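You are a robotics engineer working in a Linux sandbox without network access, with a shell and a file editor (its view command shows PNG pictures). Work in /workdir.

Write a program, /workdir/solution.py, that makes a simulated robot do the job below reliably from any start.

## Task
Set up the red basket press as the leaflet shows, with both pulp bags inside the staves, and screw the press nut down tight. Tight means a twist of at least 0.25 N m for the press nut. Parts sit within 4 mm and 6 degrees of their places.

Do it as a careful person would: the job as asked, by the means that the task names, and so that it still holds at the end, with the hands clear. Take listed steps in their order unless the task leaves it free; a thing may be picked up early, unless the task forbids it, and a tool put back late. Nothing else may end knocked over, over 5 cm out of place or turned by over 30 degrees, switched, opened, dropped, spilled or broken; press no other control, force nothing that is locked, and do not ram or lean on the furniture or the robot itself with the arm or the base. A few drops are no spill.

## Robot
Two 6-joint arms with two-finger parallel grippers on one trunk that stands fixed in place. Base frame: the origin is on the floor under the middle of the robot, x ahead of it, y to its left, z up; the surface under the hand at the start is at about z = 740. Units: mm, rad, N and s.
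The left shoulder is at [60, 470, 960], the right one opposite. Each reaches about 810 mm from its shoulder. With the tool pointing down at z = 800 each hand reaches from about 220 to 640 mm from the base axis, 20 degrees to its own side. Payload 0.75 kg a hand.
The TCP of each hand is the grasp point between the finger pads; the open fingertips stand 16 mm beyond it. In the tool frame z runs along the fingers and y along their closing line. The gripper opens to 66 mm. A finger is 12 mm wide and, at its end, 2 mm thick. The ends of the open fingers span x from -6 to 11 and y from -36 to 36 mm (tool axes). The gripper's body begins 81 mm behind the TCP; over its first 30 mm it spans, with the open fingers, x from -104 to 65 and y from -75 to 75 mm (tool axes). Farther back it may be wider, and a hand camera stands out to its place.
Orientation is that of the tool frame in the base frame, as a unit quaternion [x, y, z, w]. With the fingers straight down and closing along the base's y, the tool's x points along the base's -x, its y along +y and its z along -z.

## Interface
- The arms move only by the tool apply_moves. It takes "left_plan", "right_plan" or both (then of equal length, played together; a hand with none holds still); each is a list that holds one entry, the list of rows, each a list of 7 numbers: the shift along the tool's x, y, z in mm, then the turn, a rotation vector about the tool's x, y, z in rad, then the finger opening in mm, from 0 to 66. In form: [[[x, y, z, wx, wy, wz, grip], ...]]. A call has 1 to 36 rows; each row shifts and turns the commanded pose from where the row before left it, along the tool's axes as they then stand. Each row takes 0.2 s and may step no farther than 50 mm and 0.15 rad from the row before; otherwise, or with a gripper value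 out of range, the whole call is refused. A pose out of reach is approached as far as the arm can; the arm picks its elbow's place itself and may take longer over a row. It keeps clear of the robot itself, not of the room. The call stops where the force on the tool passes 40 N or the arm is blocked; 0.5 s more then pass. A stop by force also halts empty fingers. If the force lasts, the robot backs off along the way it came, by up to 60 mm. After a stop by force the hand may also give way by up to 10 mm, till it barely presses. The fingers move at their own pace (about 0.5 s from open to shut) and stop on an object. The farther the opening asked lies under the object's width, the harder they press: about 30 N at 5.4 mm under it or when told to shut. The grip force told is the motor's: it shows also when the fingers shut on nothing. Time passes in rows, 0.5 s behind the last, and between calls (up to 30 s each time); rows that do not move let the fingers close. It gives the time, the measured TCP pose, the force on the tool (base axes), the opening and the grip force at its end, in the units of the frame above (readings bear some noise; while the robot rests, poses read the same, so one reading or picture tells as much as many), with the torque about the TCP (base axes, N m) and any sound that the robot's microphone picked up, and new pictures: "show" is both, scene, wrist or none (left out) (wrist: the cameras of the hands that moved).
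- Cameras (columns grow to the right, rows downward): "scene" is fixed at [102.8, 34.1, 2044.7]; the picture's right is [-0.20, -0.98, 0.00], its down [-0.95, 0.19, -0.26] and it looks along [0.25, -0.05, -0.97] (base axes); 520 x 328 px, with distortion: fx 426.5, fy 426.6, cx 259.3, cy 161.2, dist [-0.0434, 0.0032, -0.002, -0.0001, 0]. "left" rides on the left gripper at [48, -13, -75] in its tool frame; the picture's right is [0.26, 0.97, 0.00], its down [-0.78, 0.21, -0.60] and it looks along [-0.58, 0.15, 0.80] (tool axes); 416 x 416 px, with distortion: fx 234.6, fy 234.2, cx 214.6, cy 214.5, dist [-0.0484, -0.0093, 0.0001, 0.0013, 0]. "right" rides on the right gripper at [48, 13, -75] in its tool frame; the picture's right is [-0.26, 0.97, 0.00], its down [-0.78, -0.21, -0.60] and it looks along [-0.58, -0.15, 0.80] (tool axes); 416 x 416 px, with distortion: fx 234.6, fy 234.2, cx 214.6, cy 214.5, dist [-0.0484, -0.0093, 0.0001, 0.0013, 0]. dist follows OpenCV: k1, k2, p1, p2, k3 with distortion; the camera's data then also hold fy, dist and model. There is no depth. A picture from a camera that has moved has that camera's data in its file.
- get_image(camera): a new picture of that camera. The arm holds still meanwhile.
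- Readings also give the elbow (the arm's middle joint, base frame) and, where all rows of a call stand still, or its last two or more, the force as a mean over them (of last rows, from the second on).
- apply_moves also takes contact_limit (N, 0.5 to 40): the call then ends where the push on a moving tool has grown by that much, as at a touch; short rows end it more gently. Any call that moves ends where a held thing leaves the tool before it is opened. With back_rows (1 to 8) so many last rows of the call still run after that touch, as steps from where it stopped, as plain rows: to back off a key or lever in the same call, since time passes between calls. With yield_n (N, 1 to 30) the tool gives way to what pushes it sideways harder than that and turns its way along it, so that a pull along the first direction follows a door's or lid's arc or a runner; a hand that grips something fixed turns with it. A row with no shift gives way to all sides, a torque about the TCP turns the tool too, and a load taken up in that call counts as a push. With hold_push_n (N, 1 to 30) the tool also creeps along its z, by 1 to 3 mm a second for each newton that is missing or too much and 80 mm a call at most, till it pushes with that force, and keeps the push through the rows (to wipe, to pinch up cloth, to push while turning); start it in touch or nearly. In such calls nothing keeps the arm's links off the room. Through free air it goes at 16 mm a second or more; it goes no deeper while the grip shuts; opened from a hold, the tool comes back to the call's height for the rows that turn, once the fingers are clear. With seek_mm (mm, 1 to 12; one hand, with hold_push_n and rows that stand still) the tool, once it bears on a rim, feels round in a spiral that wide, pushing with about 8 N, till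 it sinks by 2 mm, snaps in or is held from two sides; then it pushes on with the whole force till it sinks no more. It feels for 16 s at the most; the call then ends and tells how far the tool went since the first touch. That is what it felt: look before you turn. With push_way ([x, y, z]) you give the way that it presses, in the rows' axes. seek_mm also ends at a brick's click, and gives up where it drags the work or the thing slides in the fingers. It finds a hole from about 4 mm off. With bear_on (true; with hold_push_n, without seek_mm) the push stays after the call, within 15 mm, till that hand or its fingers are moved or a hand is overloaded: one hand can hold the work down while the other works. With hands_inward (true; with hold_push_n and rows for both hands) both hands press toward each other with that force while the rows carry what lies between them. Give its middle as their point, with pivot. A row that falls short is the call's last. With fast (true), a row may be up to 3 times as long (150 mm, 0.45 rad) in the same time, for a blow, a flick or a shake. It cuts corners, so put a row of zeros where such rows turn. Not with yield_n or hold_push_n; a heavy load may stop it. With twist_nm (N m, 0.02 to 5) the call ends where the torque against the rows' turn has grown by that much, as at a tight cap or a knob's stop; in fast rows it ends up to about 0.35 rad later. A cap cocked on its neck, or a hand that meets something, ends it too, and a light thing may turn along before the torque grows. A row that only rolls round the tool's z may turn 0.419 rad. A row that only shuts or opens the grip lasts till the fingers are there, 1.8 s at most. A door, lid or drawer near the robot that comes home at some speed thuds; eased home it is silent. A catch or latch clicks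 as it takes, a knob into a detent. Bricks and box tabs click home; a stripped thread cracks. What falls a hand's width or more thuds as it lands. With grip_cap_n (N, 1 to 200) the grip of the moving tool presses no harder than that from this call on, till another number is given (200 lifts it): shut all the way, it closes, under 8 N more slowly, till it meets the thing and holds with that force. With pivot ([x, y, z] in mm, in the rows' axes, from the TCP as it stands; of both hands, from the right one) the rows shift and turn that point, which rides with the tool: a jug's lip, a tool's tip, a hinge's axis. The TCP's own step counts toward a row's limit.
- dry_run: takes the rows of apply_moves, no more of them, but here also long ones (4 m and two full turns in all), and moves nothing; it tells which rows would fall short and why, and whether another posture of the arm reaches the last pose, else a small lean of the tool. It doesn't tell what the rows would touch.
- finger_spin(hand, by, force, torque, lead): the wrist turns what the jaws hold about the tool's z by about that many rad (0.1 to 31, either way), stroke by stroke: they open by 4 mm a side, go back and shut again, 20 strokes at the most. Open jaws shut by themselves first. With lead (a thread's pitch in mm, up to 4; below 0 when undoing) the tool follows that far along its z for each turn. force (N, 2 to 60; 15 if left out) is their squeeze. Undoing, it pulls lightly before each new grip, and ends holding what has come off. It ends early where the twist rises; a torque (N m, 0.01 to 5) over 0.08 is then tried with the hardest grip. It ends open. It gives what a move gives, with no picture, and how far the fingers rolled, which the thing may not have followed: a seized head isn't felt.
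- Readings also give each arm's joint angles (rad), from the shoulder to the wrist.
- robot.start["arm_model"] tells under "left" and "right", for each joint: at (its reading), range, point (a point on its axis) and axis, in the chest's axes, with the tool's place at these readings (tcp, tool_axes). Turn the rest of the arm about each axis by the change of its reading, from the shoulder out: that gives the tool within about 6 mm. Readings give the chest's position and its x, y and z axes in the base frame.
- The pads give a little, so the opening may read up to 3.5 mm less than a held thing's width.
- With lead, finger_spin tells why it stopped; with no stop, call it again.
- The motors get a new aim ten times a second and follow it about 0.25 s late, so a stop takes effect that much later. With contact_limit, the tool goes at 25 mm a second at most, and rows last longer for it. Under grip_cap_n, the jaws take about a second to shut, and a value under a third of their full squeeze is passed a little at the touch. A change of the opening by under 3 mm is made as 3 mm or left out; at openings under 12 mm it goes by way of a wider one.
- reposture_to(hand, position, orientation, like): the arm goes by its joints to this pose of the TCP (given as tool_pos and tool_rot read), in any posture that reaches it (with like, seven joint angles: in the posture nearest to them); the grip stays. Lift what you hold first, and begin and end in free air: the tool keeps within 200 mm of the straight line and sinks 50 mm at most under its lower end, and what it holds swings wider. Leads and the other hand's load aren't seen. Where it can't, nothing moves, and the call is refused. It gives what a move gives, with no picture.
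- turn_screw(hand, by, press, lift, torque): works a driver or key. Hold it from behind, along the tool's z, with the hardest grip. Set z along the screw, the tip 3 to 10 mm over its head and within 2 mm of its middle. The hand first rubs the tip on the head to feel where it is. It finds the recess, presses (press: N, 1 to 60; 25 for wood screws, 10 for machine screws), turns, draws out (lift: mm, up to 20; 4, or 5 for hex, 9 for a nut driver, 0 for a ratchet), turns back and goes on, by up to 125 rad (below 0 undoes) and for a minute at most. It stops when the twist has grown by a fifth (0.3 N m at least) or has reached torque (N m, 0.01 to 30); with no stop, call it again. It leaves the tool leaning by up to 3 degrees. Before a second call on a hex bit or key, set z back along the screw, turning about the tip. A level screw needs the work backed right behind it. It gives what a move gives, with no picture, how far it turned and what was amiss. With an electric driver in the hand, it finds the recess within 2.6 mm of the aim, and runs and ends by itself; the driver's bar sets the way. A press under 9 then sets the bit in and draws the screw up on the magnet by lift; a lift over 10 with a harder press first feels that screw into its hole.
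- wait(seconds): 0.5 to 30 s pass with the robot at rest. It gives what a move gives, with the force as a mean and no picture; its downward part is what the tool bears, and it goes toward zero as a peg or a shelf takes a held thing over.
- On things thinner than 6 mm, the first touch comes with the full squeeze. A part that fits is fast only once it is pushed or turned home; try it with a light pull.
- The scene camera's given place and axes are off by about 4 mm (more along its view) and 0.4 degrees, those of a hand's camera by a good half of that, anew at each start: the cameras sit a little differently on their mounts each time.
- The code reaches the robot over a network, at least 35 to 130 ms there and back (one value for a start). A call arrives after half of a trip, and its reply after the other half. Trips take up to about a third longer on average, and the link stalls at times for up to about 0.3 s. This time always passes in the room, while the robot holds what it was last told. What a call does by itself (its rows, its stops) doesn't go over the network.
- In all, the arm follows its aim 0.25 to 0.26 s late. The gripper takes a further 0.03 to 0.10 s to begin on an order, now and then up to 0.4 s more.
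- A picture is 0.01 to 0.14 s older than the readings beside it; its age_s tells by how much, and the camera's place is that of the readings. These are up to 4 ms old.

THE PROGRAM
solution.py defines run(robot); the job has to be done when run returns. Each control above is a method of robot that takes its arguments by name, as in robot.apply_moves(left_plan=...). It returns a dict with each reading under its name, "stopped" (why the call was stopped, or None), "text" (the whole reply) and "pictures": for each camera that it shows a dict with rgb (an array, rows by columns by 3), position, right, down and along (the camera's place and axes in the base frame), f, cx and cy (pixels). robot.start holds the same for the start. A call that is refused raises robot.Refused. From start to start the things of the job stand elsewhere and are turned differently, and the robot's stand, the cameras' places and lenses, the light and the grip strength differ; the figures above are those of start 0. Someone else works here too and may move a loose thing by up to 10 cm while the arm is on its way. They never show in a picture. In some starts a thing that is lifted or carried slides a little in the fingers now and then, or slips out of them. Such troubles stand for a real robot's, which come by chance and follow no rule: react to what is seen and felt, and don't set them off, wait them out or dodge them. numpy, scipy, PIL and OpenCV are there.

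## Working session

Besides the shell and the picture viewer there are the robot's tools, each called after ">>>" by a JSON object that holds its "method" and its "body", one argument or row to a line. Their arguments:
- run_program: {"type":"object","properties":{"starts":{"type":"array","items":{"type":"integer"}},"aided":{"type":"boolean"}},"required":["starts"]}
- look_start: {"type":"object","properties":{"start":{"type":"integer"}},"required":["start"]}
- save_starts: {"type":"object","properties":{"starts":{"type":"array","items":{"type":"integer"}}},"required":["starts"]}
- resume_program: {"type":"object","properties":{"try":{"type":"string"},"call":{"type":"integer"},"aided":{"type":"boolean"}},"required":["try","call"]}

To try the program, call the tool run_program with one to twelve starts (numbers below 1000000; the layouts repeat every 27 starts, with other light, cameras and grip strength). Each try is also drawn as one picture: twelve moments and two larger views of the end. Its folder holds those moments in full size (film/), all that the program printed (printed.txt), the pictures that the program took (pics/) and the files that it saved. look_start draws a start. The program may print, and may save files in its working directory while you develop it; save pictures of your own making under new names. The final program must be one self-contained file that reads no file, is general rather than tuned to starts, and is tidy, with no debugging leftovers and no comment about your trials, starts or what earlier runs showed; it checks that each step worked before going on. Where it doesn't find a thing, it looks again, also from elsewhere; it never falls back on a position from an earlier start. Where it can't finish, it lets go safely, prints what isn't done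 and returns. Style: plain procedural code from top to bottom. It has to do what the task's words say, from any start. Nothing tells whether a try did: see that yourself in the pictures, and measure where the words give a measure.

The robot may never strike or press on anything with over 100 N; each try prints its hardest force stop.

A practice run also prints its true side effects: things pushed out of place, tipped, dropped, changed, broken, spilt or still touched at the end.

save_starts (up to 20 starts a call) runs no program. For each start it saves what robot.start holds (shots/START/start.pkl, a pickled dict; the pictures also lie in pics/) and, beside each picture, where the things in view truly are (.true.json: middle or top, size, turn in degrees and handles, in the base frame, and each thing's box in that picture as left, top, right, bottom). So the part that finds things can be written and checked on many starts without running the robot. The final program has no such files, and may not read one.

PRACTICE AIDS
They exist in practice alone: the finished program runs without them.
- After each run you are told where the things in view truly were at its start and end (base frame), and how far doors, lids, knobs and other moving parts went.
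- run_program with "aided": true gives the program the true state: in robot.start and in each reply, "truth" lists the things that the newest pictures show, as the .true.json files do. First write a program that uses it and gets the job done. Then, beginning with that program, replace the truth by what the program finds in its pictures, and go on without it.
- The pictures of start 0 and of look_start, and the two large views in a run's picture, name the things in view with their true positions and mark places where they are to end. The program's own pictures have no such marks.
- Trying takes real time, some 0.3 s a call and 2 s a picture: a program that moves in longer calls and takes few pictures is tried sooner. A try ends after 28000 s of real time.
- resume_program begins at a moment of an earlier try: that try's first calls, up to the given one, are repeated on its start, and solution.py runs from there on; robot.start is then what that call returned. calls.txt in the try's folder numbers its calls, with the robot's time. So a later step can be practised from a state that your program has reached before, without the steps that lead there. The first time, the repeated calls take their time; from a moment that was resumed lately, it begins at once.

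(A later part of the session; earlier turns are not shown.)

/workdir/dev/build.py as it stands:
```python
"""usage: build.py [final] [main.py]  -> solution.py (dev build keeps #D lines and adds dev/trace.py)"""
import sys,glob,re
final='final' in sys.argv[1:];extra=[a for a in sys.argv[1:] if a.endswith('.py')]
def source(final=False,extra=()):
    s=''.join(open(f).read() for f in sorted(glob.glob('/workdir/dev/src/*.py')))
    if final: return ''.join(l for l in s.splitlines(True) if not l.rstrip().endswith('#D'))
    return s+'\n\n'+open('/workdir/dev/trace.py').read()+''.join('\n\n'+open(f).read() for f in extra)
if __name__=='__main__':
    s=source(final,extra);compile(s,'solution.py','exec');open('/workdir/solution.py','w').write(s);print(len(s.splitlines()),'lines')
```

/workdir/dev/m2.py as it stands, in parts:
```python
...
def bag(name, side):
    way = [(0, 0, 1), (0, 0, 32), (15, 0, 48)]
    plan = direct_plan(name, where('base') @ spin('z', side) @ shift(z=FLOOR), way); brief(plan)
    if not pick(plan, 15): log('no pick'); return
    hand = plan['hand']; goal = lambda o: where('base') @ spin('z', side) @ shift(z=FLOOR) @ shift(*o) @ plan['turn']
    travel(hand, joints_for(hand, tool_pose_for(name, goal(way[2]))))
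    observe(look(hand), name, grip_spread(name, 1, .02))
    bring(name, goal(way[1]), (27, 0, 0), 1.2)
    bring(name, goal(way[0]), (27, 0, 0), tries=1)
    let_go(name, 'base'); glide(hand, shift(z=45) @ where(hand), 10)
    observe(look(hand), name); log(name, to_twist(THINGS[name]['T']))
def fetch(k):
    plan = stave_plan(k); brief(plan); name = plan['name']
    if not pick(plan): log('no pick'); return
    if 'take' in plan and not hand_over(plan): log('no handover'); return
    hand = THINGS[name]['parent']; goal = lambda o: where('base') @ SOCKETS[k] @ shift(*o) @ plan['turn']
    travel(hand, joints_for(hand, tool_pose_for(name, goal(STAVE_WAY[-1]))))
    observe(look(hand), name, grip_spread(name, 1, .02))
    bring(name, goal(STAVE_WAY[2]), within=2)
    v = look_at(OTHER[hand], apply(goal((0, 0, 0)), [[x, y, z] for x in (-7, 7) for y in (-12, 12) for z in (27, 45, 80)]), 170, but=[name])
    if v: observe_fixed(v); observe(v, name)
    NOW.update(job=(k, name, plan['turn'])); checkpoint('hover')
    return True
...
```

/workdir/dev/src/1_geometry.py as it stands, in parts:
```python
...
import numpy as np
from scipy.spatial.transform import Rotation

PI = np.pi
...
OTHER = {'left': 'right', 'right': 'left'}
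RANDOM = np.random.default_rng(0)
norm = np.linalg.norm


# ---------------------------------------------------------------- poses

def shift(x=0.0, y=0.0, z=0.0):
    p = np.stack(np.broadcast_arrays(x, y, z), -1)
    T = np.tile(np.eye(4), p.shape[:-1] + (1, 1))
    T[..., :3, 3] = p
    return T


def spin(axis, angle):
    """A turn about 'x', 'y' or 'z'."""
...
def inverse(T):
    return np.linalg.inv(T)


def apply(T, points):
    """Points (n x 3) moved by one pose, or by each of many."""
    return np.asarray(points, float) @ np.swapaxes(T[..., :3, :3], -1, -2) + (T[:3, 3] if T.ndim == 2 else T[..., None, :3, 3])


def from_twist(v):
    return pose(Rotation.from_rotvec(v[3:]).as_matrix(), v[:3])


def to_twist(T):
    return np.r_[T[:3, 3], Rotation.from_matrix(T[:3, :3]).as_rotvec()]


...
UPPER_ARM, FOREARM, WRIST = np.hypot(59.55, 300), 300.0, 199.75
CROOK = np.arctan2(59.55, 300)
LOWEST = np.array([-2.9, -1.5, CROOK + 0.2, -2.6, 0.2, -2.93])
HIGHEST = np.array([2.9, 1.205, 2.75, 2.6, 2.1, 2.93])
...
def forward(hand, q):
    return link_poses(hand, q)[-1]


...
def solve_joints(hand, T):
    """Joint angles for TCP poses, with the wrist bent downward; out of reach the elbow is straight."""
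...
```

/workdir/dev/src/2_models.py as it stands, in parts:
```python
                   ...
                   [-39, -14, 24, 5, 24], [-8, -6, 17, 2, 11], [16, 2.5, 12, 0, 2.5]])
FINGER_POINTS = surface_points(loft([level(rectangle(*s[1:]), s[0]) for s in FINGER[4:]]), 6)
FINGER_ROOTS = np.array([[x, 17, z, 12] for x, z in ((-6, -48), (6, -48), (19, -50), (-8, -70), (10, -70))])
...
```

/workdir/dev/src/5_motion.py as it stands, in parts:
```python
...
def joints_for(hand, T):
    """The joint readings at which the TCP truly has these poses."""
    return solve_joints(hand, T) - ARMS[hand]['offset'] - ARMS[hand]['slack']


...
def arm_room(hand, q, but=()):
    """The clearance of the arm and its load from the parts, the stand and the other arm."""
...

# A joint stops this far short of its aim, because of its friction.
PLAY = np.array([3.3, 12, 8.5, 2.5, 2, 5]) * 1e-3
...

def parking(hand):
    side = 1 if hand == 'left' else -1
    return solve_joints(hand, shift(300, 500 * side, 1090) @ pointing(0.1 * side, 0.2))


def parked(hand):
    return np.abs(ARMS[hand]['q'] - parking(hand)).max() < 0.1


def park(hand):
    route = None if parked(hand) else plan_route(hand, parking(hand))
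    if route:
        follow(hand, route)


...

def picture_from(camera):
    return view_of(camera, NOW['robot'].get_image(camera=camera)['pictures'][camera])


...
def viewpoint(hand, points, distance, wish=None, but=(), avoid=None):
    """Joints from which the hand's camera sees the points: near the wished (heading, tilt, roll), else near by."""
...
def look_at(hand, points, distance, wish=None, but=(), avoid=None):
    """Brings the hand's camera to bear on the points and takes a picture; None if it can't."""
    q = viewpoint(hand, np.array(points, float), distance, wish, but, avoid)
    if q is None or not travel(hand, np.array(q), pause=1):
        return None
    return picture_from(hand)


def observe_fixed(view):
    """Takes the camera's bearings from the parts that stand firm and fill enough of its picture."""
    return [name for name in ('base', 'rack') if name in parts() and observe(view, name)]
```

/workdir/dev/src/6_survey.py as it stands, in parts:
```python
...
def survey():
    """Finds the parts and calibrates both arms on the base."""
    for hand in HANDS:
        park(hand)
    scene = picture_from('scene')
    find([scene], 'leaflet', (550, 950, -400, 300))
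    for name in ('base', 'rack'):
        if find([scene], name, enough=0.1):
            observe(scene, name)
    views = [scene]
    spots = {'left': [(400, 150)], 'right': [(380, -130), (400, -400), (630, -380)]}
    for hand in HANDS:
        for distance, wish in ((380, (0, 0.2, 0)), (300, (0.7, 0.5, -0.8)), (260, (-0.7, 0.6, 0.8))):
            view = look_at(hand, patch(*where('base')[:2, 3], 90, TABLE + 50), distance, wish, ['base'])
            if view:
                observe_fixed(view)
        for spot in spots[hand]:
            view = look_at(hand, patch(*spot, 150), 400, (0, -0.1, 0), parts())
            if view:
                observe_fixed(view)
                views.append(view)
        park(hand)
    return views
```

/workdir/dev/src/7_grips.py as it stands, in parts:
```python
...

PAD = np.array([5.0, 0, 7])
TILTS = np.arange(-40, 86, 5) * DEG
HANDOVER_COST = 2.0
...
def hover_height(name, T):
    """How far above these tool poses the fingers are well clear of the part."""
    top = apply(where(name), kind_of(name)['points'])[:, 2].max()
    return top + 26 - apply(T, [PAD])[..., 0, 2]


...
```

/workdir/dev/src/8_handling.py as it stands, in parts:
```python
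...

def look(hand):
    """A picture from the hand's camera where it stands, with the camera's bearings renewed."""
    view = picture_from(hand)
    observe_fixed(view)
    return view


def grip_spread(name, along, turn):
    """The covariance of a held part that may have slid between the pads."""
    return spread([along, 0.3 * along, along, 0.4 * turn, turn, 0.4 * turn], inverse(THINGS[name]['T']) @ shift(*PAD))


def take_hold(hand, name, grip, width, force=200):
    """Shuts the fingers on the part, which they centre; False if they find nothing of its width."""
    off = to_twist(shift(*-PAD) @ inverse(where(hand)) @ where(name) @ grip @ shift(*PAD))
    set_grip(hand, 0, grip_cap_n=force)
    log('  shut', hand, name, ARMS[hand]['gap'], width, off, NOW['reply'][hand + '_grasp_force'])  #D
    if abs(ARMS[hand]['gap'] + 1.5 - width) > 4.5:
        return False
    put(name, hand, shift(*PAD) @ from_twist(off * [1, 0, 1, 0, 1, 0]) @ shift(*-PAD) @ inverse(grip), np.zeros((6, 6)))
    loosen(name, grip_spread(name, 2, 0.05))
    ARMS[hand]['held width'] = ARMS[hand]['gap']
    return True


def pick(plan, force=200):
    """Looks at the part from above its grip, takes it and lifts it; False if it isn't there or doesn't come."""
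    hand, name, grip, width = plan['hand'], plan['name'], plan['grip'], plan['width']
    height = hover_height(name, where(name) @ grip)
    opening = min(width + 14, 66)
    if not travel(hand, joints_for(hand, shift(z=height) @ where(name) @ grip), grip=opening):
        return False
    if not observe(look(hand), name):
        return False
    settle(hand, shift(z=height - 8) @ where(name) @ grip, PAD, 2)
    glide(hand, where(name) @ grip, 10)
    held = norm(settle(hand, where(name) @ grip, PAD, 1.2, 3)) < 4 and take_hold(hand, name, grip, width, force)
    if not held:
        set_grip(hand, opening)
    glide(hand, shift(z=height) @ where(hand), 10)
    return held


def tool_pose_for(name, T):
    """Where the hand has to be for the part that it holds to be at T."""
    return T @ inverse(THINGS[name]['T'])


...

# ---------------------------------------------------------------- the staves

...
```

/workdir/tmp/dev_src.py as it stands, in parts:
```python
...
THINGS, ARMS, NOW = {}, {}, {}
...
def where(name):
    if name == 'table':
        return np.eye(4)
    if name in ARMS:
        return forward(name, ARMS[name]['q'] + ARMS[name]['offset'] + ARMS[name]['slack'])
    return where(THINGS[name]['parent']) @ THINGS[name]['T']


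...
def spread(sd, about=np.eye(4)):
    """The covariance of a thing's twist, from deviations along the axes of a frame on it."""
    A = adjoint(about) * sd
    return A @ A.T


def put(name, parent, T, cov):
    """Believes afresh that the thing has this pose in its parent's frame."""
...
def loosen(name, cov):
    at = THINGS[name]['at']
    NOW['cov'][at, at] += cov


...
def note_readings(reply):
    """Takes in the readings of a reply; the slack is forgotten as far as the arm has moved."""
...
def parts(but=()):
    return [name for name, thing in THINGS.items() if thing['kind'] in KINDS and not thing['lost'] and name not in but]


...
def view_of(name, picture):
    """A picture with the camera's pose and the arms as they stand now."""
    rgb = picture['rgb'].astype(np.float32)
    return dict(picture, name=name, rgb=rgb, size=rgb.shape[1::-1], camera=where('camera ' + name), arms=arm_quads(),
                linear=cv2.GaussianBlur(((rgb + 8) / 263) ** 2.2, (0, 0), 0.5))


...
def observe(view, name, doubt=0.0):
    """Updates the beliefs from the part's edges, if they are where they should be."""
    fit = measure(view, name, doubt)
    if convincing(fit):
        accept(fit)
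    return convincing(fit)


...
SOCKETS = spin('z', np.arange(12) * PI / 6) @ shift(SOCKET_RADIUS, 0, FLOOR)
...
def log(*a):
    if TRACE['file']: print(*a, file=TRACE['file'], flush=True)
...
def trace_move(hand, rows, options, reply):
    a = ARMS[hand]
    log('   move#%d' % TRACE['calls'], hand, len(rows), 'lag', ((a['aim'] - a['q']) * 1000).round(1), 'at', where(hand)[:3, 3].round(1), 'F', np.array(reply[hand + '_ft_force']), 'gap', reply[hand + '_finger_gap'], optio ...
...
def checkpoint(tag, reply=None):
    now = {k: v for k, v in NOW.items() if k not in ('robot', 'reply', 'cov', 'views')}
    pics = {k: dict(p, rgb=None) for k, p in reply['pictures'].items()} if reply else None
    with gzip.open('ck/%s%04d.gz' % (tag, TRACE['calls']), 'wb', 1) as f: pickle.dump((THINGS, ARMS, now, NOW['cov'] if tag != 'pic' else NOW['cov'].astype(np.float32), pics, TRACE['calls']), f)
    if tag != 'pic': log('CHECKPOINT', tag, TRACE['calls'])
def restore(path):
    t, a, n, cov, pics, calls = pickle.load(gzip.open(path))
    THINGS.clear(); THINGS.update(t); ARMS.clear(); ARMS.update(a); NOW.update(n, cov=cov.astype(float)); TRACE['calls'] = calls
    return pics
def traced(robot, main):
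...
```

```bash
cd /workdir && python - <<'E'
p='dev/src/1_geometry.py';s=open(p).read()
s=s.replace("from scipy.spatial.transform import Rotation\n","from scipy.sparse.csgraph import dijkstra\nfrom scipy.spatial.transform import Rotation\n")
s=s.replace('''norm = np.linalg.norm

''','''norm = np.linalg.norm


class Trouble(Exception):
    """A step did not go as it should."""


def require(condition, complaint):
    if not condition:
        raise Trouble(complaint)

''',1)
open(p,'w').write(s)
p='dev/src/5_motion.py';s=open(p).read()
a=s.index("# A joint stops this far");b=s.index("def parking(hand)")
new='''# Roughly how many mm a turn of each joint moves the hand.
LEVERS = np.array([600, 600, 450, 200, 250, 120])


def play(q):
    """How far each joint stops short of its aim, because of its friction."""
    reach = UPPER_ARM * np.sin(q[1] + CROOK) + FOREARM * np.sin(q[1] + q[2])
    return np.array([3.5, min(1.5 + 0.024 * reach, 13), 9, 2.5, 2.3, 5]) * 1e-3


def send(hand, aims, grip, **options):
    """Sends joint aims as rows and gives the reply."""
    arm = ARMS[hand]
    rows = []
    for aim in aims:
        step = to_twist(inverse(forward(hand, arm['aim'])) @ forward(hand, aim))
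        pieces = int(max(norm(step[:3]) / 48, norm(step[3:]) / 0.145) * 1.02) + 1
        poses = forward(hand, np.linspace(arm['aim'], aim, pieces + 1))
        rows += [[*map(float, to_twist(inverse(a) @ b)), float(np.clip(grip, 0, 66))] for a, b in zip(poses, poses[1:])]
        arm.update(aim=aim, grip=grip)
    for first in range(0, len(rows), 36):
        reply = NOW['robot'].apply_moves(**{hand + '_plan': [rows[first:first + 36]]}, **options)
        note_readings(reply)
        trace_move(hand, rows, options, reply)  #D
        if reply['stopped']:
            arm['aim'] = arm['q']
            break
    return reply


def follow(hand, path, step=36.0, grip=None, free=True):
    """Leads the arm through these joint readings, aiming past each by the play; the last step is eased."""
    arm = ARMS[hand]
    start = q = arm['q']
    lag, aims = arm['aim'] - q, []
    for goal in path:
        change = goal - q
        lag = np.where(np.abs(change) > 5e-4, np.sign(change) * play(goal), np.clip(lag, -play(goal), play(goal)) - change)
        poses = forward(hand, np.linspace(q, goal, 6))
        length = sum(max(norm(v[:3]), norm(v[3:]) * 300) for v in map(to_twist, inverse(poses[:-1]) @ poses[1:]))
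        aims += list(np.linspace(q, goal, int(length / step) + 2)[1:] + lag)
        q = goal
    if length > 8:
        aims[-1:] = [aims[-1] - change * f * min(1, step / length) for f in (0.5, 0.2, 0)]
    stopped = send(hand, aims, arm['grip'] if grip is None else grip)['stopped']
    require(not stopped, f'the {hand} arm was {stopped}')
    if free:
        dragged = (step <= 15) & ((arm['q'] - start) * change > 0) & (np.abs(arm['q'] - start) > 2e-3)
        arm['aim'] = arm['q'] + np.where(dragged, lag, np.clip(arm['aim'] - arm['q'], -play(q), play(q)))


def glide(hand, T, step=12.0, **options):
    """Takes the TCP in a straight line to T."""
    start = where(hand)
    v = to_twist(inverse(start) @ T)
    n = int(max(norm(v[:3]), norm(v[3:]) * 150) / 15) + 1
    follow(hand, joints_for(hand, np.array([start @ from_twist(v * t) for t in np.arange(1, n + 1) / n])), step, **options)


def settle(hand, T, point=PAD, within=1.0, tries=4):
    """Corrects until a point of the tool frame is where the pose T puts it. Gives the miss."""
    for attempt in range(tries + 1):
        miss = apply(T, point) - apply(where(hand), point)
        straight = norm(to_twist(inverse(T) @ where(hand))[3:]) < 0.02
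        if attempt == tries or (straight and norm(miss * [1, 1, 0.5]) < within):
            log('   settle', hand, attempt, miss)  #D
            return miss
        glide(hand, shift(*miss) @ where(hand) if straight else T)


def set_grip(hand, opening, **options):
    return send(hand, [ARMS[hand]['aim']] * 2, opening, **options)


def leg_cost(hand, a, b, ends, but):
    """The length of a straight leg in joint space, with a toll where it passes close; infinite if it touches.
    Near the ends of the route, given with their clearances, less room is asked for."""
    q = np.linspace(a, b, int(np.abs(b - a) @ LEVERS / 22) + 2)
    room = arm_room(hand, q, but)
    possible = np.min([clear + np.abs(q - end) @ LEVERS / 9 for end, clear in ends], 0)
    if (room < np.minimum(possible - 3, 10)).any():
        return np.inf
    return len(q) + 3 + np.maximum(np.minimum(possible, 28) - room, 0).sum()


def waypoints(hand, start, goal, count, but):
    """Clear postures above and beside the straight way."""
    between = start + (goal - start) * np.clip(RANDOM.uniform(-0.7, 1.7, (count, 1)), 0, 1)
    back, side, up = RANDOM.uniform([-0.3, -0.6, 0], [1, 0.6, 1], (count, 3)).T * RANDOM.uniform(60, 100 + count, count)
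    away = apply(spin('z', between[:, 0]), np.c_[-back, side, up][:, None])[:, 0]
    q = solve_joints(hand, shift(*away.T) @ forward(hand, between))
    q = np.clip(q, LOWEST, HIGHEST)
    return q[arm_room(hand, q, but) > 15]


def plan_route(hand, goal, but=()):
    """Joint readings that lead clear of everything to the goal, by a roadmap whose legs are checked as needed."""
    nodes, checked, best = np.array([ARMS[hand]['q'], goal]), {}, (np.inf, None)
    ends = list(zip(nodes, arm_room(hand, nodes, but)))
    for count in (2, 40, 120, 250) if ends[1][1] > 0 else ():
        nodes = np.r_[nodes, waypoints(hand, *nodes[:2], count, but)]
        costs = np.abs(nodes[:, None] - nodes) @ LEVERS / 22 + 4
        for _ in range(10 + count // 2):
            for leg, cost in checked.items():
                costs[leg] = cost
            total, before = dijkstra(costs, indices=0, return_predecessors=True)
            if total[1] >= best[0] - 5:
                break
            route = [1]
            while route[0]:
                route.insert(0, before[route[0]])
            for i, j in zip(route, route[1:]):
                if (i, j) not in checked:
                    checked[i, j] = checked[j, i] = leg_cost(hand, nodes[i], nodes[j], ends, but)
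            best = min(best, (sum(checked[leg] for leg in zip(route, route[1:])), list(nodes[route[1:]])), key=lambda b: b[0])
        if best[0] < count + 20 + np.abs(goal - nodes[0]) @ LEVERS / 16:
            break
    return best[1]


def travel(hand, goal, but=(), grip=None):
    """Takes the arm by a clear route to these joint readings, parking the other arm if that is in the way."""
    route = plan_route(hand, goal, but)
    if route is None and not parked(OTHER[hand]):
        park(OTHER[hand])
        route = plan_route(hand, goal, but)
    log('  travel', hand, route and len(route), goal)  #D
    require(route, f'the {hand} arm has no clear way')
    follow(hand, route, grip=grip)


'''
s=s[:a]+new+s[b:]
s=s.replace('''    """Brings the hand's camera to bear on the points and takes a picture; None if it can't."""
    q = viewpoint(hand, np.array(points, float), distance, wish, but, avoid)
    if q is None or not travel(hand, np.array(q), pause=1):
        return None
    return picture_from(hand)
''','''    """Brings the hand's camera to bear on the points and takes a picture; None if there is no way to such a place."""
    q = viewpoint(hand, np.array(points, float), distance, wish, but, avoid)
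    route = q and plan_route(hand, np.array(q))
    if not route:
        return None
    follow(hand, route)
    return look(hand)
''')
a=s.index("def observe_fixed(view)")
s=s[:a].rstrip()+"\n"
s=s.replace('''def picture_from(camera):
    return view_of(camera, NOW['robot'].get_image(camera=camera)['pictures'][camera])
''','''def look(camera):
    """A new picture; the camera takes its bearings from the parts that stand firm."""
    view = view_of(camera, NOW['robot'].get_image(camera=camera)['pictures'][camera])
    view['bearings'] = [name for name in ('base', 'rack') if name in parts() and observe(view, name)]
    return view
''')
open(p,'w').write(s)
p='dev/src/6_survey.py';s=open(p).read()
s=s.replace("picture_from('scene')","look('scene')").replace("            if view:\n                observe_fixed(view)\n        for spot","        for spot").replace("                observe_fixed(view)\n","")
open(p,'w').write(s)
p='dev/src/7_grips.py';s=open(p).read()
s=s.replace("PAD = np.array([5.0, 0, 7])\n","");open(p,'w').write(s)
p='dev/src/2_models.py';s=open(p).read()
s=s.replace("FINGER_POINTS = surface","PAD = np.array([5.0, 0, 7])\nFINGER_POINTS = surface");open(p,'w').write(s)
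p='dev/src/8_handling.py';s=open(p).read()
a=s.index("def look(hand)");b=s.index("# ---------------------------------------------------------------- the staves")
new='''def grip_spread(name, along, turn):
    """The covariance of a held part that may have slid between the pads."""
    return spread([along, 0.3 * along, along, 0.4 * turn, turn, 0.4 * turn], inverse(THINGS[name]['T']) @ shift(*PAD))


def take_hold(hand, name, grip, width, force=200):
    """Goes in a straight line to the grip and shuts the fingers on the part, which they centre."""
    glide(hand, where(name) @ grip)
    require(norm(settle(hand, where(name) @ grip, tries=3)) < 4.5, f'the fingers did not get round the {name}')
    off = to_twist(shift(*-PAD) @ inverse(where(hand)) @ where(name) @ grip @ shift(*PAD))
    set_grip(hand, 0, grip_cap_n=force)
    log('  shut', hand, name, ARMS[hand]['gap'], width, off, NOW['reply'][hand + '_grasp_force'])  #D
    require(abs(ARMS[hand]['gap'] + 1 - width) < 4.5, f'the fingers did not shut on the {name}')
    put(name, hand, shift(*PAD) @ from_twist(off * [1, 0, 1, 0, 1, 0]) @ shift(*-PAD) @ inverse(grip), np.zeros((6, 6)))
    loosen(name, grip_spread(name, 2, 0.05))
    ARMS[hand]['held width'] = ARMS[hand]['gap']


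def pick(plan, force=200):
    """Looks at the part from above its grip, takes it and lifts it."""
    hand, name, grip, width = plan['hand'], plan['name'], plan['grip'], plan['width']
    above = shift(z=hover_height(name, where(name) @ grip))
    travel(hand, joints_for(hand, above @ where(name) @ grip), grip=min(width + 14, 66))
    require(observe(look(hand), name), f'the {name} is not where it was')
    settle(hand, shift(z=-8) @ above @ where(name) @ grip, within=2.5)
    take_hold(hand, name, grip, width, force)
    glide(hand, above @ where(hand))


def hand_over(plan):
    """Passes the part to the other hand in the air."""
    name, giver, taker = plan['name'], plan['hand'], OTHER[plan['hand']]
    back = shift(z=-55)
    carry(name, plan['meeting'])
    travel(taker, joints_for(taker, where(name) @ plan['take'] @ back), grip=plan['take_width'] + 22)
    require(observe(look(taker), name, grip_spread(name, 2, 0.05)), f'the {name} is not in the hand as it was')
    take_hold(taker, name, plan['take'], plan['take_width'])
    set_grip(giver, plan['width'] + 22)
    glide(giver, where(giver) @ back)


def tool_pose_for(name, T):
    """Where the hand has to be for the part that it holds to be at T."""
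    return T @ inverse(THINGS[name]['T'])


def carry(name, T):
    hand = THINGS[name]['parent']
    travel(hand, joints_for(hand, tool_pose_for(name, T)))


def bring(name, T, point=(0, 0, 0), within=0.8, tries=5):
    """Takes a held part in a straight line to T and corrects till a point of it is there. Gives the miss."""
    hand = THINGS[name]['parent']
    glide(hand, tool_pose_for(name, T))
    return settle(hand, tool_pose_for(name, T), apply(THINGS[name]['T'], point), within, tries)


def let_go(name, parent, slack=6):
    hand = THINGS[name]['parent']
    put(name, parent, inverse(where(parent)) @ where(name), spread([2, 2, 2, 0.03, 0.03, 0.05]))
    set_grip(hand, ARMS[hand]['held width'] + slack + 2)


'''
s=s[:a]+new+s[b:];open(p,'w').write(s)
p='dev/pf.py';s=open(p).read()
s=s.replace("observe_fixed(v);","[observe(v,n) for n in ('base','rack') if n in parts()];");open(p,'w').write(s)
p='dev/m2.py';s=open(p).read()
s=s.replace("    if not pick(plan, 15): log('no pick'); return\n","    pick(plan, 15)\n").replace("    if not pick(plan): log('no pick'); return\n","    pick(plan)\n").replace("if 'take' in plan and not hand_over(plan): log('no handover'); return","if 'take' in plan: hand_over(plan)").replace("observe_fixed(v); ","")
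open(p,'w').write(s)
E
sed -i 's/, 10)$/)/' dev/m2.py; python dev/build.py dev/m2.py; cat > tmp/x.py <<'E'
exec(open('/workdir/dev/dl.py').read())
restore('runs/011_start1/ck/pic0065.gz');goal=np.array([ 0.51,0.86,0.86,0.39,1.18,-1.07])
print(arm_room('right',np.array([ARMS['right']['q'],goal])))
for i in range(3):
    t=time.time();r=plan_route('right',goal);print(time.time()-t,r and [forward('right',q)[:3,3] for q in r])
E
python tmp/x.py
```

```text
1497 lines
[25.12  9.69]
3.888021469116211 [array([ 380.62, -183.92,  908.82]), array([ 488.62, -210.61,  960.33]), array([ 569.4 , -166.14,  957.13]), array([ 560.47, -109.6 ,  885.77])]
8.214695692062378 [array([ 386.33, -190.61,  851.68]), array([ 469.79, -208.49,  961.32]), array([ 591.45, -186.24,  916.99]), array([ 560.47, -109.6 ,  885.77])]
8.80119800567627 [array([ 555.68, -248.16, 1043.71]), array([ 560.47, -109.6 ,  885.77])]
```

```bash
cd /workdir && python - <<'E'
p='dev/src/5_motion.py';s=open(p).read()
s=s.replace("if best[0] < count + 20 + np.abs(goal - nodes[0]) @ LEVERS / 16:","if best[0] < 30 * count + np.abs(goal - nodes[0]) @ LEVERS / 22:").replace("if total[1] >= best[0] - 5:","if total[1] >= 0.7 * best[0] - 10:")
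open(p,'w').write(s)
E
python tmp/x.py; python dev/build.py dev/m2.py
```

```text
[25.12  9.69]
1.316366195678711 [array([ 380.62, -183.92,  908.82]), array([ 488.62, -210.61,  960.33]), array([ 569.4 , -166.14,  957.13]), array([ 560.47, -109.6 ,  885.77])]
1.1677002906799316 [array([ 401.68, -193.42,  877.53]), array([ 469.38, -189.92,  937.79]), array([ 569.04, -179.22,  946.22]), array([ 560.47, -109.6 ,  885.77])]
3.6190450191497803 [array([ 518.99, -252.64, 1044.36]), array([ 560.47, -109.6 ,  885.77])]
1497 lines
```

>>> {"method": "resume_program", "body": {
  "try": "runs/010_start1",
  "call": 54
}}

```text
start 1: the program ran to its end; ended at 189 s after 36 calls; force stops 0; side effects: bp stave0 is still touched; picture: runs/013_start1/film.png
truly, at the start (base frame, mm): oak stave middle [329.0, 205.0, 803.0], turned -94.0 degrees; oak stave middle [325.0, 155.0, 803.0], turned -94.0 degrees; oak stave middle [321.0, 105.0, 803.0], turned -94.0 degrees; oak stave middle [395.0, 200.0, 803.0], turned -94.0 degrees; oak stave middle [391.0, 150.0, 803.0], turned -94.0 degrees; oak stave middle [387.0, 100.0, 803.0], turned -94.0 degrees; oak stave middle [460.0, 195.0, 803.0], turned -94.0 degrees; oak stave middle [456.0, 145.0, 803.0], turned -94.0 degrees; oak stave middle [453.0, 95.0, 803.0], turned -94.0 degrees; oak stave middle [526.0, 190.0, 803.0], turned -94.0 degrees; oak stave middle [522.0, 140.0, 803.0], turned -94.0 degrees; oak stave middle [518.0, 90.0, 803.0], turned -94.0 degrees; pulp bag middle [352.0, -37.0, 775.0], turned 169.0 degrees; pulp bag middle [397.0, -171.0, 775.0], turned -94.0 degrees; iron hoop middle [511.0, -324.0, 751.0], turned -97.0 degrees; pressing plate middle [361.0, -298.0, 765.0], turned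 69.0 degrees
truly, at the end (base frame, mm): oak stave middle [577.0, -98.0, 863.0], turned -90.0 degrees; oak stave middle [325.0, 155.0, 803.0], turned -94.0 degrees; oak stave middle [321.0, 105.0, 803.0], turned -94.0 degrees; oak stave middle [395.0, 200.0, 803.0], turned -94.0 degrees; oak stave middle [391.0, 150.0, 803.0], turned -94.0 degrees; oak stave middle [387.0, 100.0, 803.0], turned -94.0 degrees; oak stave middle [460.0, 195.0, 803.0], turned -94.0 degrees; oak stave middle [456.0, 145.0, 803.0], turned -94.0 degrees; oak stave middle [453.0, 95.0, 803.0], turned -94.0 degrees; oak stave middle [526.0, 190.0, 803.0], turned -94.0 degrees; oak stave middle [522.0, 140.0, 803.0], turned -94.0 degrees; oak stave middle [518.0, 90.0, 803.0], turned -94.0 degrees; pulp bag middle [494.0, -101.0, 805.0], turned 89.0 degrees; pulp bag middle [547.0, -97.0, 805.0], turned -88.0 degrees; iron hoop middle [511.0, -324.0, 751.0], turned -97.0 degrees; pressing plate middle [361.0, -298.0, 765.0], turned 69.0 degrees
```

```bash
cd /workdir && cut -c1-170 runs/013_start1/log.txt; python dev/ov.py 013 -s 1.25
```

```text
PLAN bag 1 right cost 6.1 t25 d55 36.58819221043842
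  travel right 2 [ 0.57  0.34  1.94  0.57  0.62 -1.27]
   move#55 right 10 lag [-8.3 19.2 10.2 -8.1  7.7 -0.1] at [ 393.1 -179.8  848.9] F [0.7 0.  1.4] gap 50.5  
  picture #56 ['right']
   fit right base n=259 sh=0.29 m=0.72 s=0.8 [-0.85 -0.37 -0.26 -0.01  0.11  0.02] 
   fit right rack n=197 sh=0.22 m=0.77 s=0.6 [-0.29 -0.16  0.25  0.01  0.02  0.05] 
   fit right bag 1 n=122 sh=0.31 m=0.68 s=1.9 [-2.19 -3.37 -0.52 -0.15 -0.13  0.02] 
   move#57 right 2 lag [-3.7 11.8 13.  -4.  -9.3  0.2] at [ 388.9 -184.9  838.1] F [1.2 0.2 0.8] gap 50.5  
   settle right 1 [ 0.13 -1.59 -1.82]
   move#58 right 5 lag [-2.5 12.   6.4 -9.1  2.4  6.1] at [ 389.4 -186.1  803.8] F [-0.9  0.   0.9] gap 50.5  
   settle right 0 [-0.43 -0.45 -0.48]
   move#59 right 2 lag [ -1.1   9.1   7.4  11.1  -0.1 -14.2] at [ 389.5 -187.8  802.4] F [0.4 0.7 2.5] gap 36.9 {'grip_cap_n': 15} 
  shut right bag 1 36.9 36.58819221043842 [ 0.64  0.39  0.23 -0.    0.01  0.  ] 13.9
   move#60 right 8 lag [ -0.6 -15.9  -5.1  16.4  -2.7 -13.6] at [ 389.6 -189.8  841.1] F [-0.3  0.5 -3.3] gap 36.9  
  travel right 4 [ 0.51  0.86  0.86  0.4   1.17 -1.08]
   move#61 right 12 lag [  7.9  11.2 -14.8  -6.9  -0.9  10.8] at [ 555.1 -117.6  879. ] F [-2.4 -1.5 -1. ] gap 36.9  
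  picture #62 ['right']
   fit right base n=164 sh=0.18 m=0.50 s=5.2 [-2.49 -0.68 -0.15 -0.09  0.25  0.14] NO
   fit right rack n=23 sh=0.03 m=0.75 s=3.1 [-2.87 -0.7   0.03 -0.05  0.17  0.28] 
   fit right bag 1 n=183 sh=0.50 m=0.67 s=1.9 [-0.64  1.05  2.85 -0.29  0.69  0.1 ] 
   move#63 right 4 lag [  2.5 -27.   21.2   9.   -9.7 -18.1] at [ 539.8 -117.   858.6] F [ 5.8  3.5 -3.2] gap 36.9  
   move#64 right 1 lag [  0.9  -9.3 -14.8  -0.5   7.9  13.9] at [ 539.9 -115.8  864. ] F [ 0.6  0.1 -4.1] gap 36.9  
   settle right 1 [ 0.23 -0.51 -0.31]
   move#65 right 5 lag [  3.3  28.6   7.5   7.5 -10.1  -8.7] at [ 542.1 -120.6  840.7] F [-2.8 -4.   5.7] gap 36.9  
   move#66 right 3 lag [18.2 19.1  8.1 -9.1 -9.1  9.5] at [ 543.  -122.4  836.5] F [-2.9 -8.1 13.1] gap 36.9  
   settle right 1 [-3.7   4.88 -4.05]
   move#67 right 2 lag [-8.5  8.2  0.4  3.4 24.1 -7.9] at [ 541.1 -116.8  831.6] F [ 1.6 -2.2  1.3] gap 44.5  
   move#68 right 6 lag [ -8.1 -25.2 -20.9   8.3  29.1  -3.3] at [ 541.5 -116.7  865.5] F [ 3.3 -1.4 -3. ] gap 44.5  
  picture #69 ['right']
   fit right base n=189 sh=0.21 m=0.53 s=2.6 [ 0.35  0.16  0.31  0.08 -0.21 -0.05] NO
   fit right rack n=44 sh=0.05 m=0.78 s=1.0 [ 0.96  0.77  0.93  0.13 -0.08 -0.07] 
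   fit right bag 1 n=154 sh=0.41 m=0.72 s=11.2 [-2.74  2.65 -4.4  -2.36 -1.62  2.68] 
bag 1 [ 1.41 -2.38 30.91 -0.03 -0.04  0.04]
  socket 8 2.178995428131718
  socket 7 2.0
  socket 6 2.0
  socket 9 2.0
  socket 5 2.1745329251994328
  socket 10 2.349065850398866
  socket 4 2.5235987755982987
  socket 11 2.698131700797732
  socket 3 3.2217304763960306
  socket 2 1.7453292519943295
  socket 1 3.3792002255186526
  socket 0 3.7453292519943293
CHECKPOINT bags 69
PLAN stave 2 right cost 8.1 t-40 d15 10.0
   move#70 left 20 lag [-20.3  -6.6 -13.9  30.5  20.8 -34.5] at [ 297.4  497.5 1081.9] F [1.4 0.2 1. ] gap 66.1  
  travel right 2 [1.15 1.1  0.48 0.28 0.86 2.78]
   move#71 right 33 lag [-14.3 -17.5  67.   22.7 -43.3 -13.6] at [314.3 202.3 890.8] F [-1.4 -5.7 -0.2] gap 25.5  
  picture #72 ['right']
   fit right base None
   fit right rack n=96 sh=0.11 m=0.72 s=1.0 [ 0.16  0.39  0.64 -0.01  0.12 -0.06] 
   fit right stave 2 n=26 sh=0.46 m=0.67 s=0.1 [ 0.07  0.06  0.06  0.    0.03 -0.02] 
   move#73 right 4 lag [-12.9 -36.8  35.1   0.3  -2.5 -10.5] at [318.  201.  872.7] F [3.3 6.1 2.7] gap 25.5  
   move#74 right 3 lag [ -5.2 -12.   -3.7   7.8  -1.4  -7.2] at [322.1 194.3 873.4] F [2.4 5.1 0.4] gap 25.5  
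   move#75 right 1 lag [ -1.4  11.8 -11.2  -8.    7.9  10.7] at [324.8 196.6 877.8] F [-2.3 -5.1  0.5] gap 25.5  
   settle right 3 [-1.03 -0.15  0.86]
   move#76 right 5 lag [  7.    7.5 -24.2   2.3  17.7  -0.8] at [325.1 191.7 830.2] F [2.4 5.5 0. ] gap 25.5  
   move#77 right 4 lag [  3.2 -10.5  37.3   8.5 -22.7 -10.8] at [325.3 200.8 863.8] F [1.6 5.3 0. ] gap 25.5  
   move#78 right 4 lag [3.  7.1 5.4 1.8 0.  0.4] at [322.9 195.7 840.2] F [ 0.3 -0.6  0.2] gap 25.5  
   move#79 right 1 lag [ -4.5  13.6 -11.2  -1.2   2.6   0.7] at [323.1 196.4 845.2] F [-2.4 -5.9  0.9] gap 25.5  
   settle right 3 [0.59 0.09 0.49]
   move#80 right 2 lag [-2.8  8.3  2.1 -2.9 -1.7  4.4] at [323.7 197.1 846.1] F [0.6 2.5 0.1] gap 9.1 {'grip_cap_n': 200} 
  shut right stave 2 9.1 10.0 [ 0.42  0.58 -0.3  -0.    0.01  0.  ] 19.7
   move#81 right 8 lag [ -1.2 -13.7   7.   -4.7  -8.   10.4] at [324.5 197.5 892.1] F [-1.2 -2.2 -0.5] gap 9.1  
  travel right 3 [0.43 0.92 0.73 0.65 1.2  1.95]
   move#82 right 21 lag [ -2.8  10.7 -19.2 -18.9   8.    8.7] at [ 582.7 -111.   906. ] F [0.9 1.4 0.5] gap 9.1  
  picture #83 ['right']
   fit right base n=177 sh=0.20 m=0.59 s=1.7 [ 0.17  1.1   1.33  0.09  0.01 -0.04] 
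   fit right rack n=204 sh=0.23 m=0.64 s=1.6 [-0.16 -0.31 -0.71 -0.08 -0.07  0.08] 
   fit right stave 2 n=36 sh=0.28 m=0.72 s=5.4 [ 0.17 -4.58 -3.96 -3.33 -0.55  0.16] 
   move#84 right 4 lag [ -3.  -18.7  -8.8  -0.5   3.5   2.9] at [ 568.7 -114.   897. ] F [ 6.1  2.3 -0.2] gap 9.1  
   move#85 right 3 lag [ -2.8  19.7 -13.7  -8.1   6.7  13.6] at [ 572.9 -112.1  909.2] F [-4.2 -2.2 -0.2] gap 9.1  
   move#86 right 1 lag [ -2.6 -15.   -0.7   2.7   1.9  -8.6] at [ 570.4 -113.5  901.3] F [ 5.2  2.5 -0.4] gap 9.1  
   move#87 right 1 lag [ -3.2  25.2 -16.4   0.9   8.1   4.2] at [ 572.9 -112.9  910.4] F [-3.4 -3.2  0.1] gap 9.1  
   move#88 right 1 lag [  5.6   2.6  27.3  -1.  -15.   -4.8] at [ 572.6 -112.1  905.8] F [0.8 0.4 2.1] gap 9.1  
   settle right 4 [-0.67 -0.74  0.04]
   move#89 left 21 lag [-12.4  -3.9 -30.    3.5   3.2  -3.9] at [567.2 -10.3 863.9] F [-4.7  3.2  1. ] gap 66.1  
  picture #90 ['left']
   fit left base n=186 sh=0.21 m=0.62 s=2.5 [-0.15  0.62  0.46 -0.04 -0.15 -0.1 ] 
   fit left rack None
   fit left stave 2 n=69 sh=0.34 m=0.76 s=6.8 [ 4.45 -4.18  0.97 -1.91 -2.09  1.46] 
CHECKPOINT hover 90
END calls 90 real 85 cpu 23
CHECKPOINT end 90
```

View /workdir/tmp/m.png

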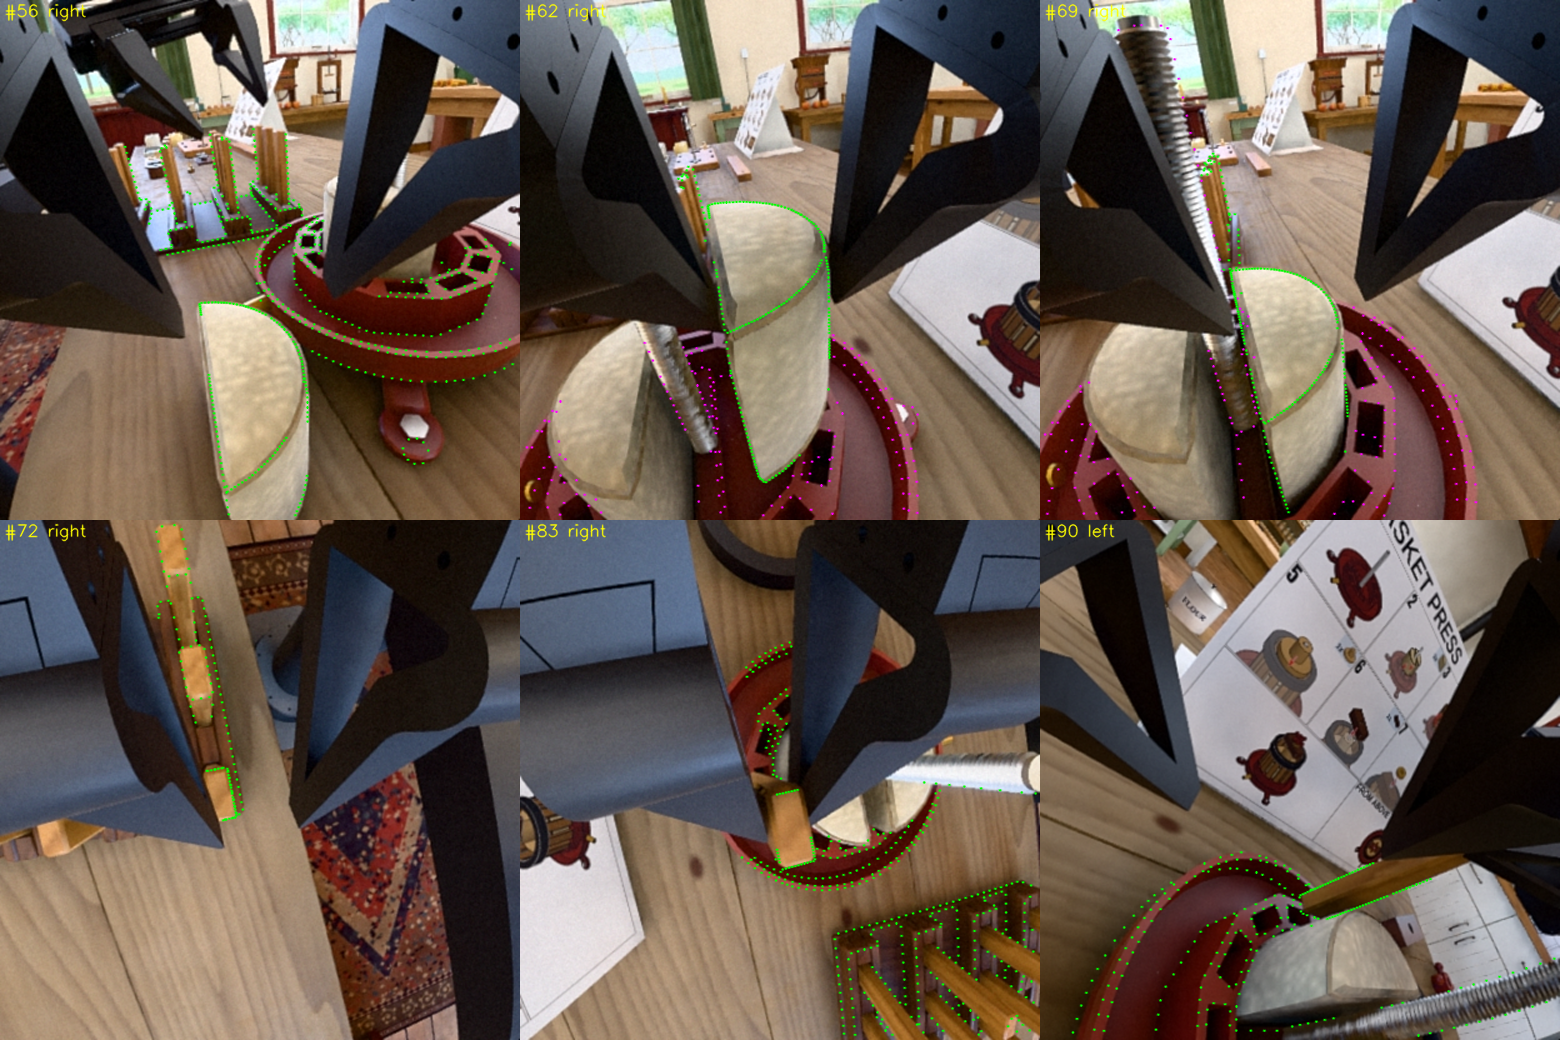

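```bash
cd /workdir && cat > dev/m4.py <<'E'
def resume(robot, path):
    restore(path); NOW.update(robot=robot); note_readings(robot.start)
def state(tag):
    k, name, turn = NOW['job']; v = to_twist(inverse(where('base') @ SOCKETS[k]) @ where(name) @ inverse(turn))
    log('== ', tag, (v * [1, 1, 1, 57.3, 57.3, 57.3]).round(1))
def main(robot):
    resume(robot, '/workdir/runs/013_start1/ck/hover0090.gz')
    k, name, turn = NOW['job']; hand = THINGS[name]['parent']; goal = lambda o: where('base') @ SOCKETS[k] @ shift(*o) @ turn
    state('start')
    bring(name, goal((0, 0, 31))); state('near')
    observe(look(OTHER[hand]), name); state('seen')
    bring(name, goal((0, 0, 29))); state('near'); checkpoint('near')
    down = inverse(where(hand))[:3, :3] @ [0, 0, -1]
    r = send(hand, [ARMS[hand]['aim']] * 3, 0, hold_push_n=6, seek_mm=4, push_way=list(map(float, down))); log(r['text'][:700]); state('seek')
    observe(look(OTHER[hand]), name, grip_spread(name, 2, .05)); state('seen')
def run(robot): traced(robot, main)
E
python dev/build.py dev/m4.py
```

```text
1479 lines
```

>>> {"method": "resume_program", "body": {
  "try": "runs/013_start1",
  "call": 90
}}

```text
start 1: the program ran to its end; ended at 211 s after 12 calls; force stops 0; side effects: bp stave0 is still touched; picture: runs/014_start1/film.png
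truly, at the start (base frame, mm): oak stave middle [329.0, 205.0, 803.0], turned -94.0 degrees; oak stave middle [325.0, 155.0, 803.0], turned -94.0 degrees; oak stave middle [321.0, 105.0, 803.0], turned -94.0 degrees; oak stave middle [395.0, 200.0, 803.0], turned -94.0 degrees; oak stave middle [391.0, 150.0, 803.0], turned -94.0 degrees; oak stave middle [387.0, 100.0, 803.0], turned -94.0 degrees; oak stave middle [460.0, 195.0, 803.0], turned -94.0 degrees; oak stave middle [456.0, 145.0, 803.0], turned -94.0 degrees; oak stave middle [453.0, 95.0, 803.0], turned -94.0 degrees; oak stave middle [526.0, 190.0, 803.0], turned -94.0 degrees; oak stave middle [522.0, 140.0, 803.0], turned -94.0 degrees; oak stave middle [518.0, 90.0, 803.0], turned -94.0 degrees; pulp bag middle [352.0, -37.0, 775.0], turned 169.0 degrees; pulp bag middle [397.0, -171.0, 775.0], turned -94.0 degrees; iron hoop middle [511.0, -324.0, 751.0], turned -97.0 degrees; pressing plate middle [361.0, -298.0, 765.0], turned 69.0 degrees
truly, at the end (base frame, mm): oak stave middle [576.0, -102.0, 851.0], turned -92.0 degrees; oak stave middle [325.0, 155.0, 803.0], turned -94.0 degrees; oak stave middle [321.0, 105.0, 803.0], turned -94.0 degrees; oak stave middle [395.0, 200.0, 803.0], turned -94.0 degrees; oak stave middle [391.0, 150.0, 803.0], turned -94.0 degrees; oak stave middle [387.0, 100.0, 803.0], turned -94.0 degrees; oak stave middle [460.0, 195.0, 803.0], turned -94.0 degrees; oak stave middle [456.0, 145.0, 803.0], turned -94.0 degrees; oak stave middle [453.0, 95.0, 803.0], turned -94.0 degrees; oak stave middle [526.0, 190.0, 803.0], turned -94.0 degrees; oak stave middle [522.0, 140.0, 803.0], turned -94.0 degrees; oak stave middle [518.0, 90.0, 803.0], turned -94.0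 degrees; pulp bag middle [494.0, -101.0, 805.0], turned 89.0 degrees; pulp bag middle [545.0, -97.0, 805.0], turned -89.0 degrees; iron hoop middle [511.0, -324.0, 751.0], turned -97.0 degrees; pressing plate middle [361.0, -298.0, 765.0], turned 69.0 degrees
```

```bash
cd /workdir && cut -c1-400 runs/014_start1/log.txt | grep -v '^\(left_\|right_\|chest\)'; python dev/ov.py 014 -s 3 -z stave -w 200
```

```text
==  start [ 4.  -4.  32.7 -2.1 -1.2  1.2]
   move#91 right 4 lag [ -5.6 -23.7  13.3  13.4  -5.4 -11.8] at [ 569.3 -112.   893.5] F [ 4.   2.2 -0.6] gap 9.1  
   move#92 right 1 lag [  5.3  20.8 -26.7 -12.1   9.3  16.9] at [ 569.9 -111.2  900. ] F [-3.9 -1.6 -0.1] gap 9.1  
   move#93 right 1 lag [ 3.3 10.9 -6.5 -2.1  2.5  4.1] at [ 571.2 -110.5  899.5] F [-5.2 -2.6  0. ] gap 9.1  
   settle right 2 [-0.15 -0.45  0.47]
==  near [ 0.1  0.5 30.5 -0.4  0.5  0.1]
  picture #94 ['left']
   fit left base n=184 sh=0.20 m=0.61 s=2.1 [ 0.09 -0.17  0.45 -0.03 -0.06  0.02] 
   fit left rack None
   fit left stave 2 n=66 sh=0.32 m=0.75 s=3.7 [ 0.73 -0.86  0.75 -0.35 -0.17  0.12] 
==  seen [ 0.8 -0.3 31.1 -0.7  0.3  0.2]
   move#95 right 1 lag [ -6.  -18.9   8.7   0.2   0.4  -6.2] at [ 569.1 -110.   894.3] F [ 6.   3.3 -0.6] gap 9.1  
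   move#96 right 1 lag [-3.  -8.6 -8.7 -2.7 -1.8  0.7] at [ 570.2 -111.7  900.4] F [-0.4 -0.9 -1.9] gap 9.1  
   move#97 right 1 lag [-3.6 14.4 -1.9  4.9  2.8 -7.5] at [ 573.1 -111.1  900.7] F [-3.5 -1.3 -0.4] gap 9.1  
   move#98 right 1 lag [  5.1 -23.7  10.    0.4  -8.    3.2] at [ 568.6 -112.6  891.7] F [ 5.8  2.2 -0.5] gap 9.1  
   move#99 right 1 lag [  3.3  19.8 -11.9  -1.    2.3   6.4] at [ 570.4 -111.9  900.6] F [-4.4 -2.9 -0.5] gap 9.1  
   move#100 right 1 lag [  3.2  12.6  15.5   3.6  -8.2 -12.2] at [ 570.  -111.1  899.4] F [0.3 0.3 2. ] gap 9.1  
   settle right 5 [ 0.32 -0.53 -1.78]
==  near [-0.3  0.5 30.8  0.1  0.2  0.2]
CHECKPOINT near 100
   move#101 right 3 lag [ 23.7  14.1 -50.6 -47.5  34.8  68.4] at [ 572.  -119.9  886.5] F [3.1 0.8 8.5] gap 9.1 {'hold_push_n': 6, 'seek_mm': 4, 'push_way': [-0.7078642636684312, 0.051038791800007956, 0.7045021120995628]} 
t: 211.0
right joints allow a turn about
==  seek [ 2.4 -5.7 18.1  1.6 -0.2 -0.4]
  picture #102 ['left']
   fit left base n=188 sh=0.21 m=0.57 s=1.8 [ 0.3   0.16 -0.1  -0.02 -0.02  0.08] 
   fit left rack None
   fit left stave 2 n=55 sh=0.28 m=0.79 s=0.2 [-0.36  1.78  0.08  1.    0.24 -0.02] 
==  seen [ 2.  -4.  18.3  2.5  0.1 -0.4]
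END calls 102 real 20 cpu 0
CHECKPOINT end 102
```

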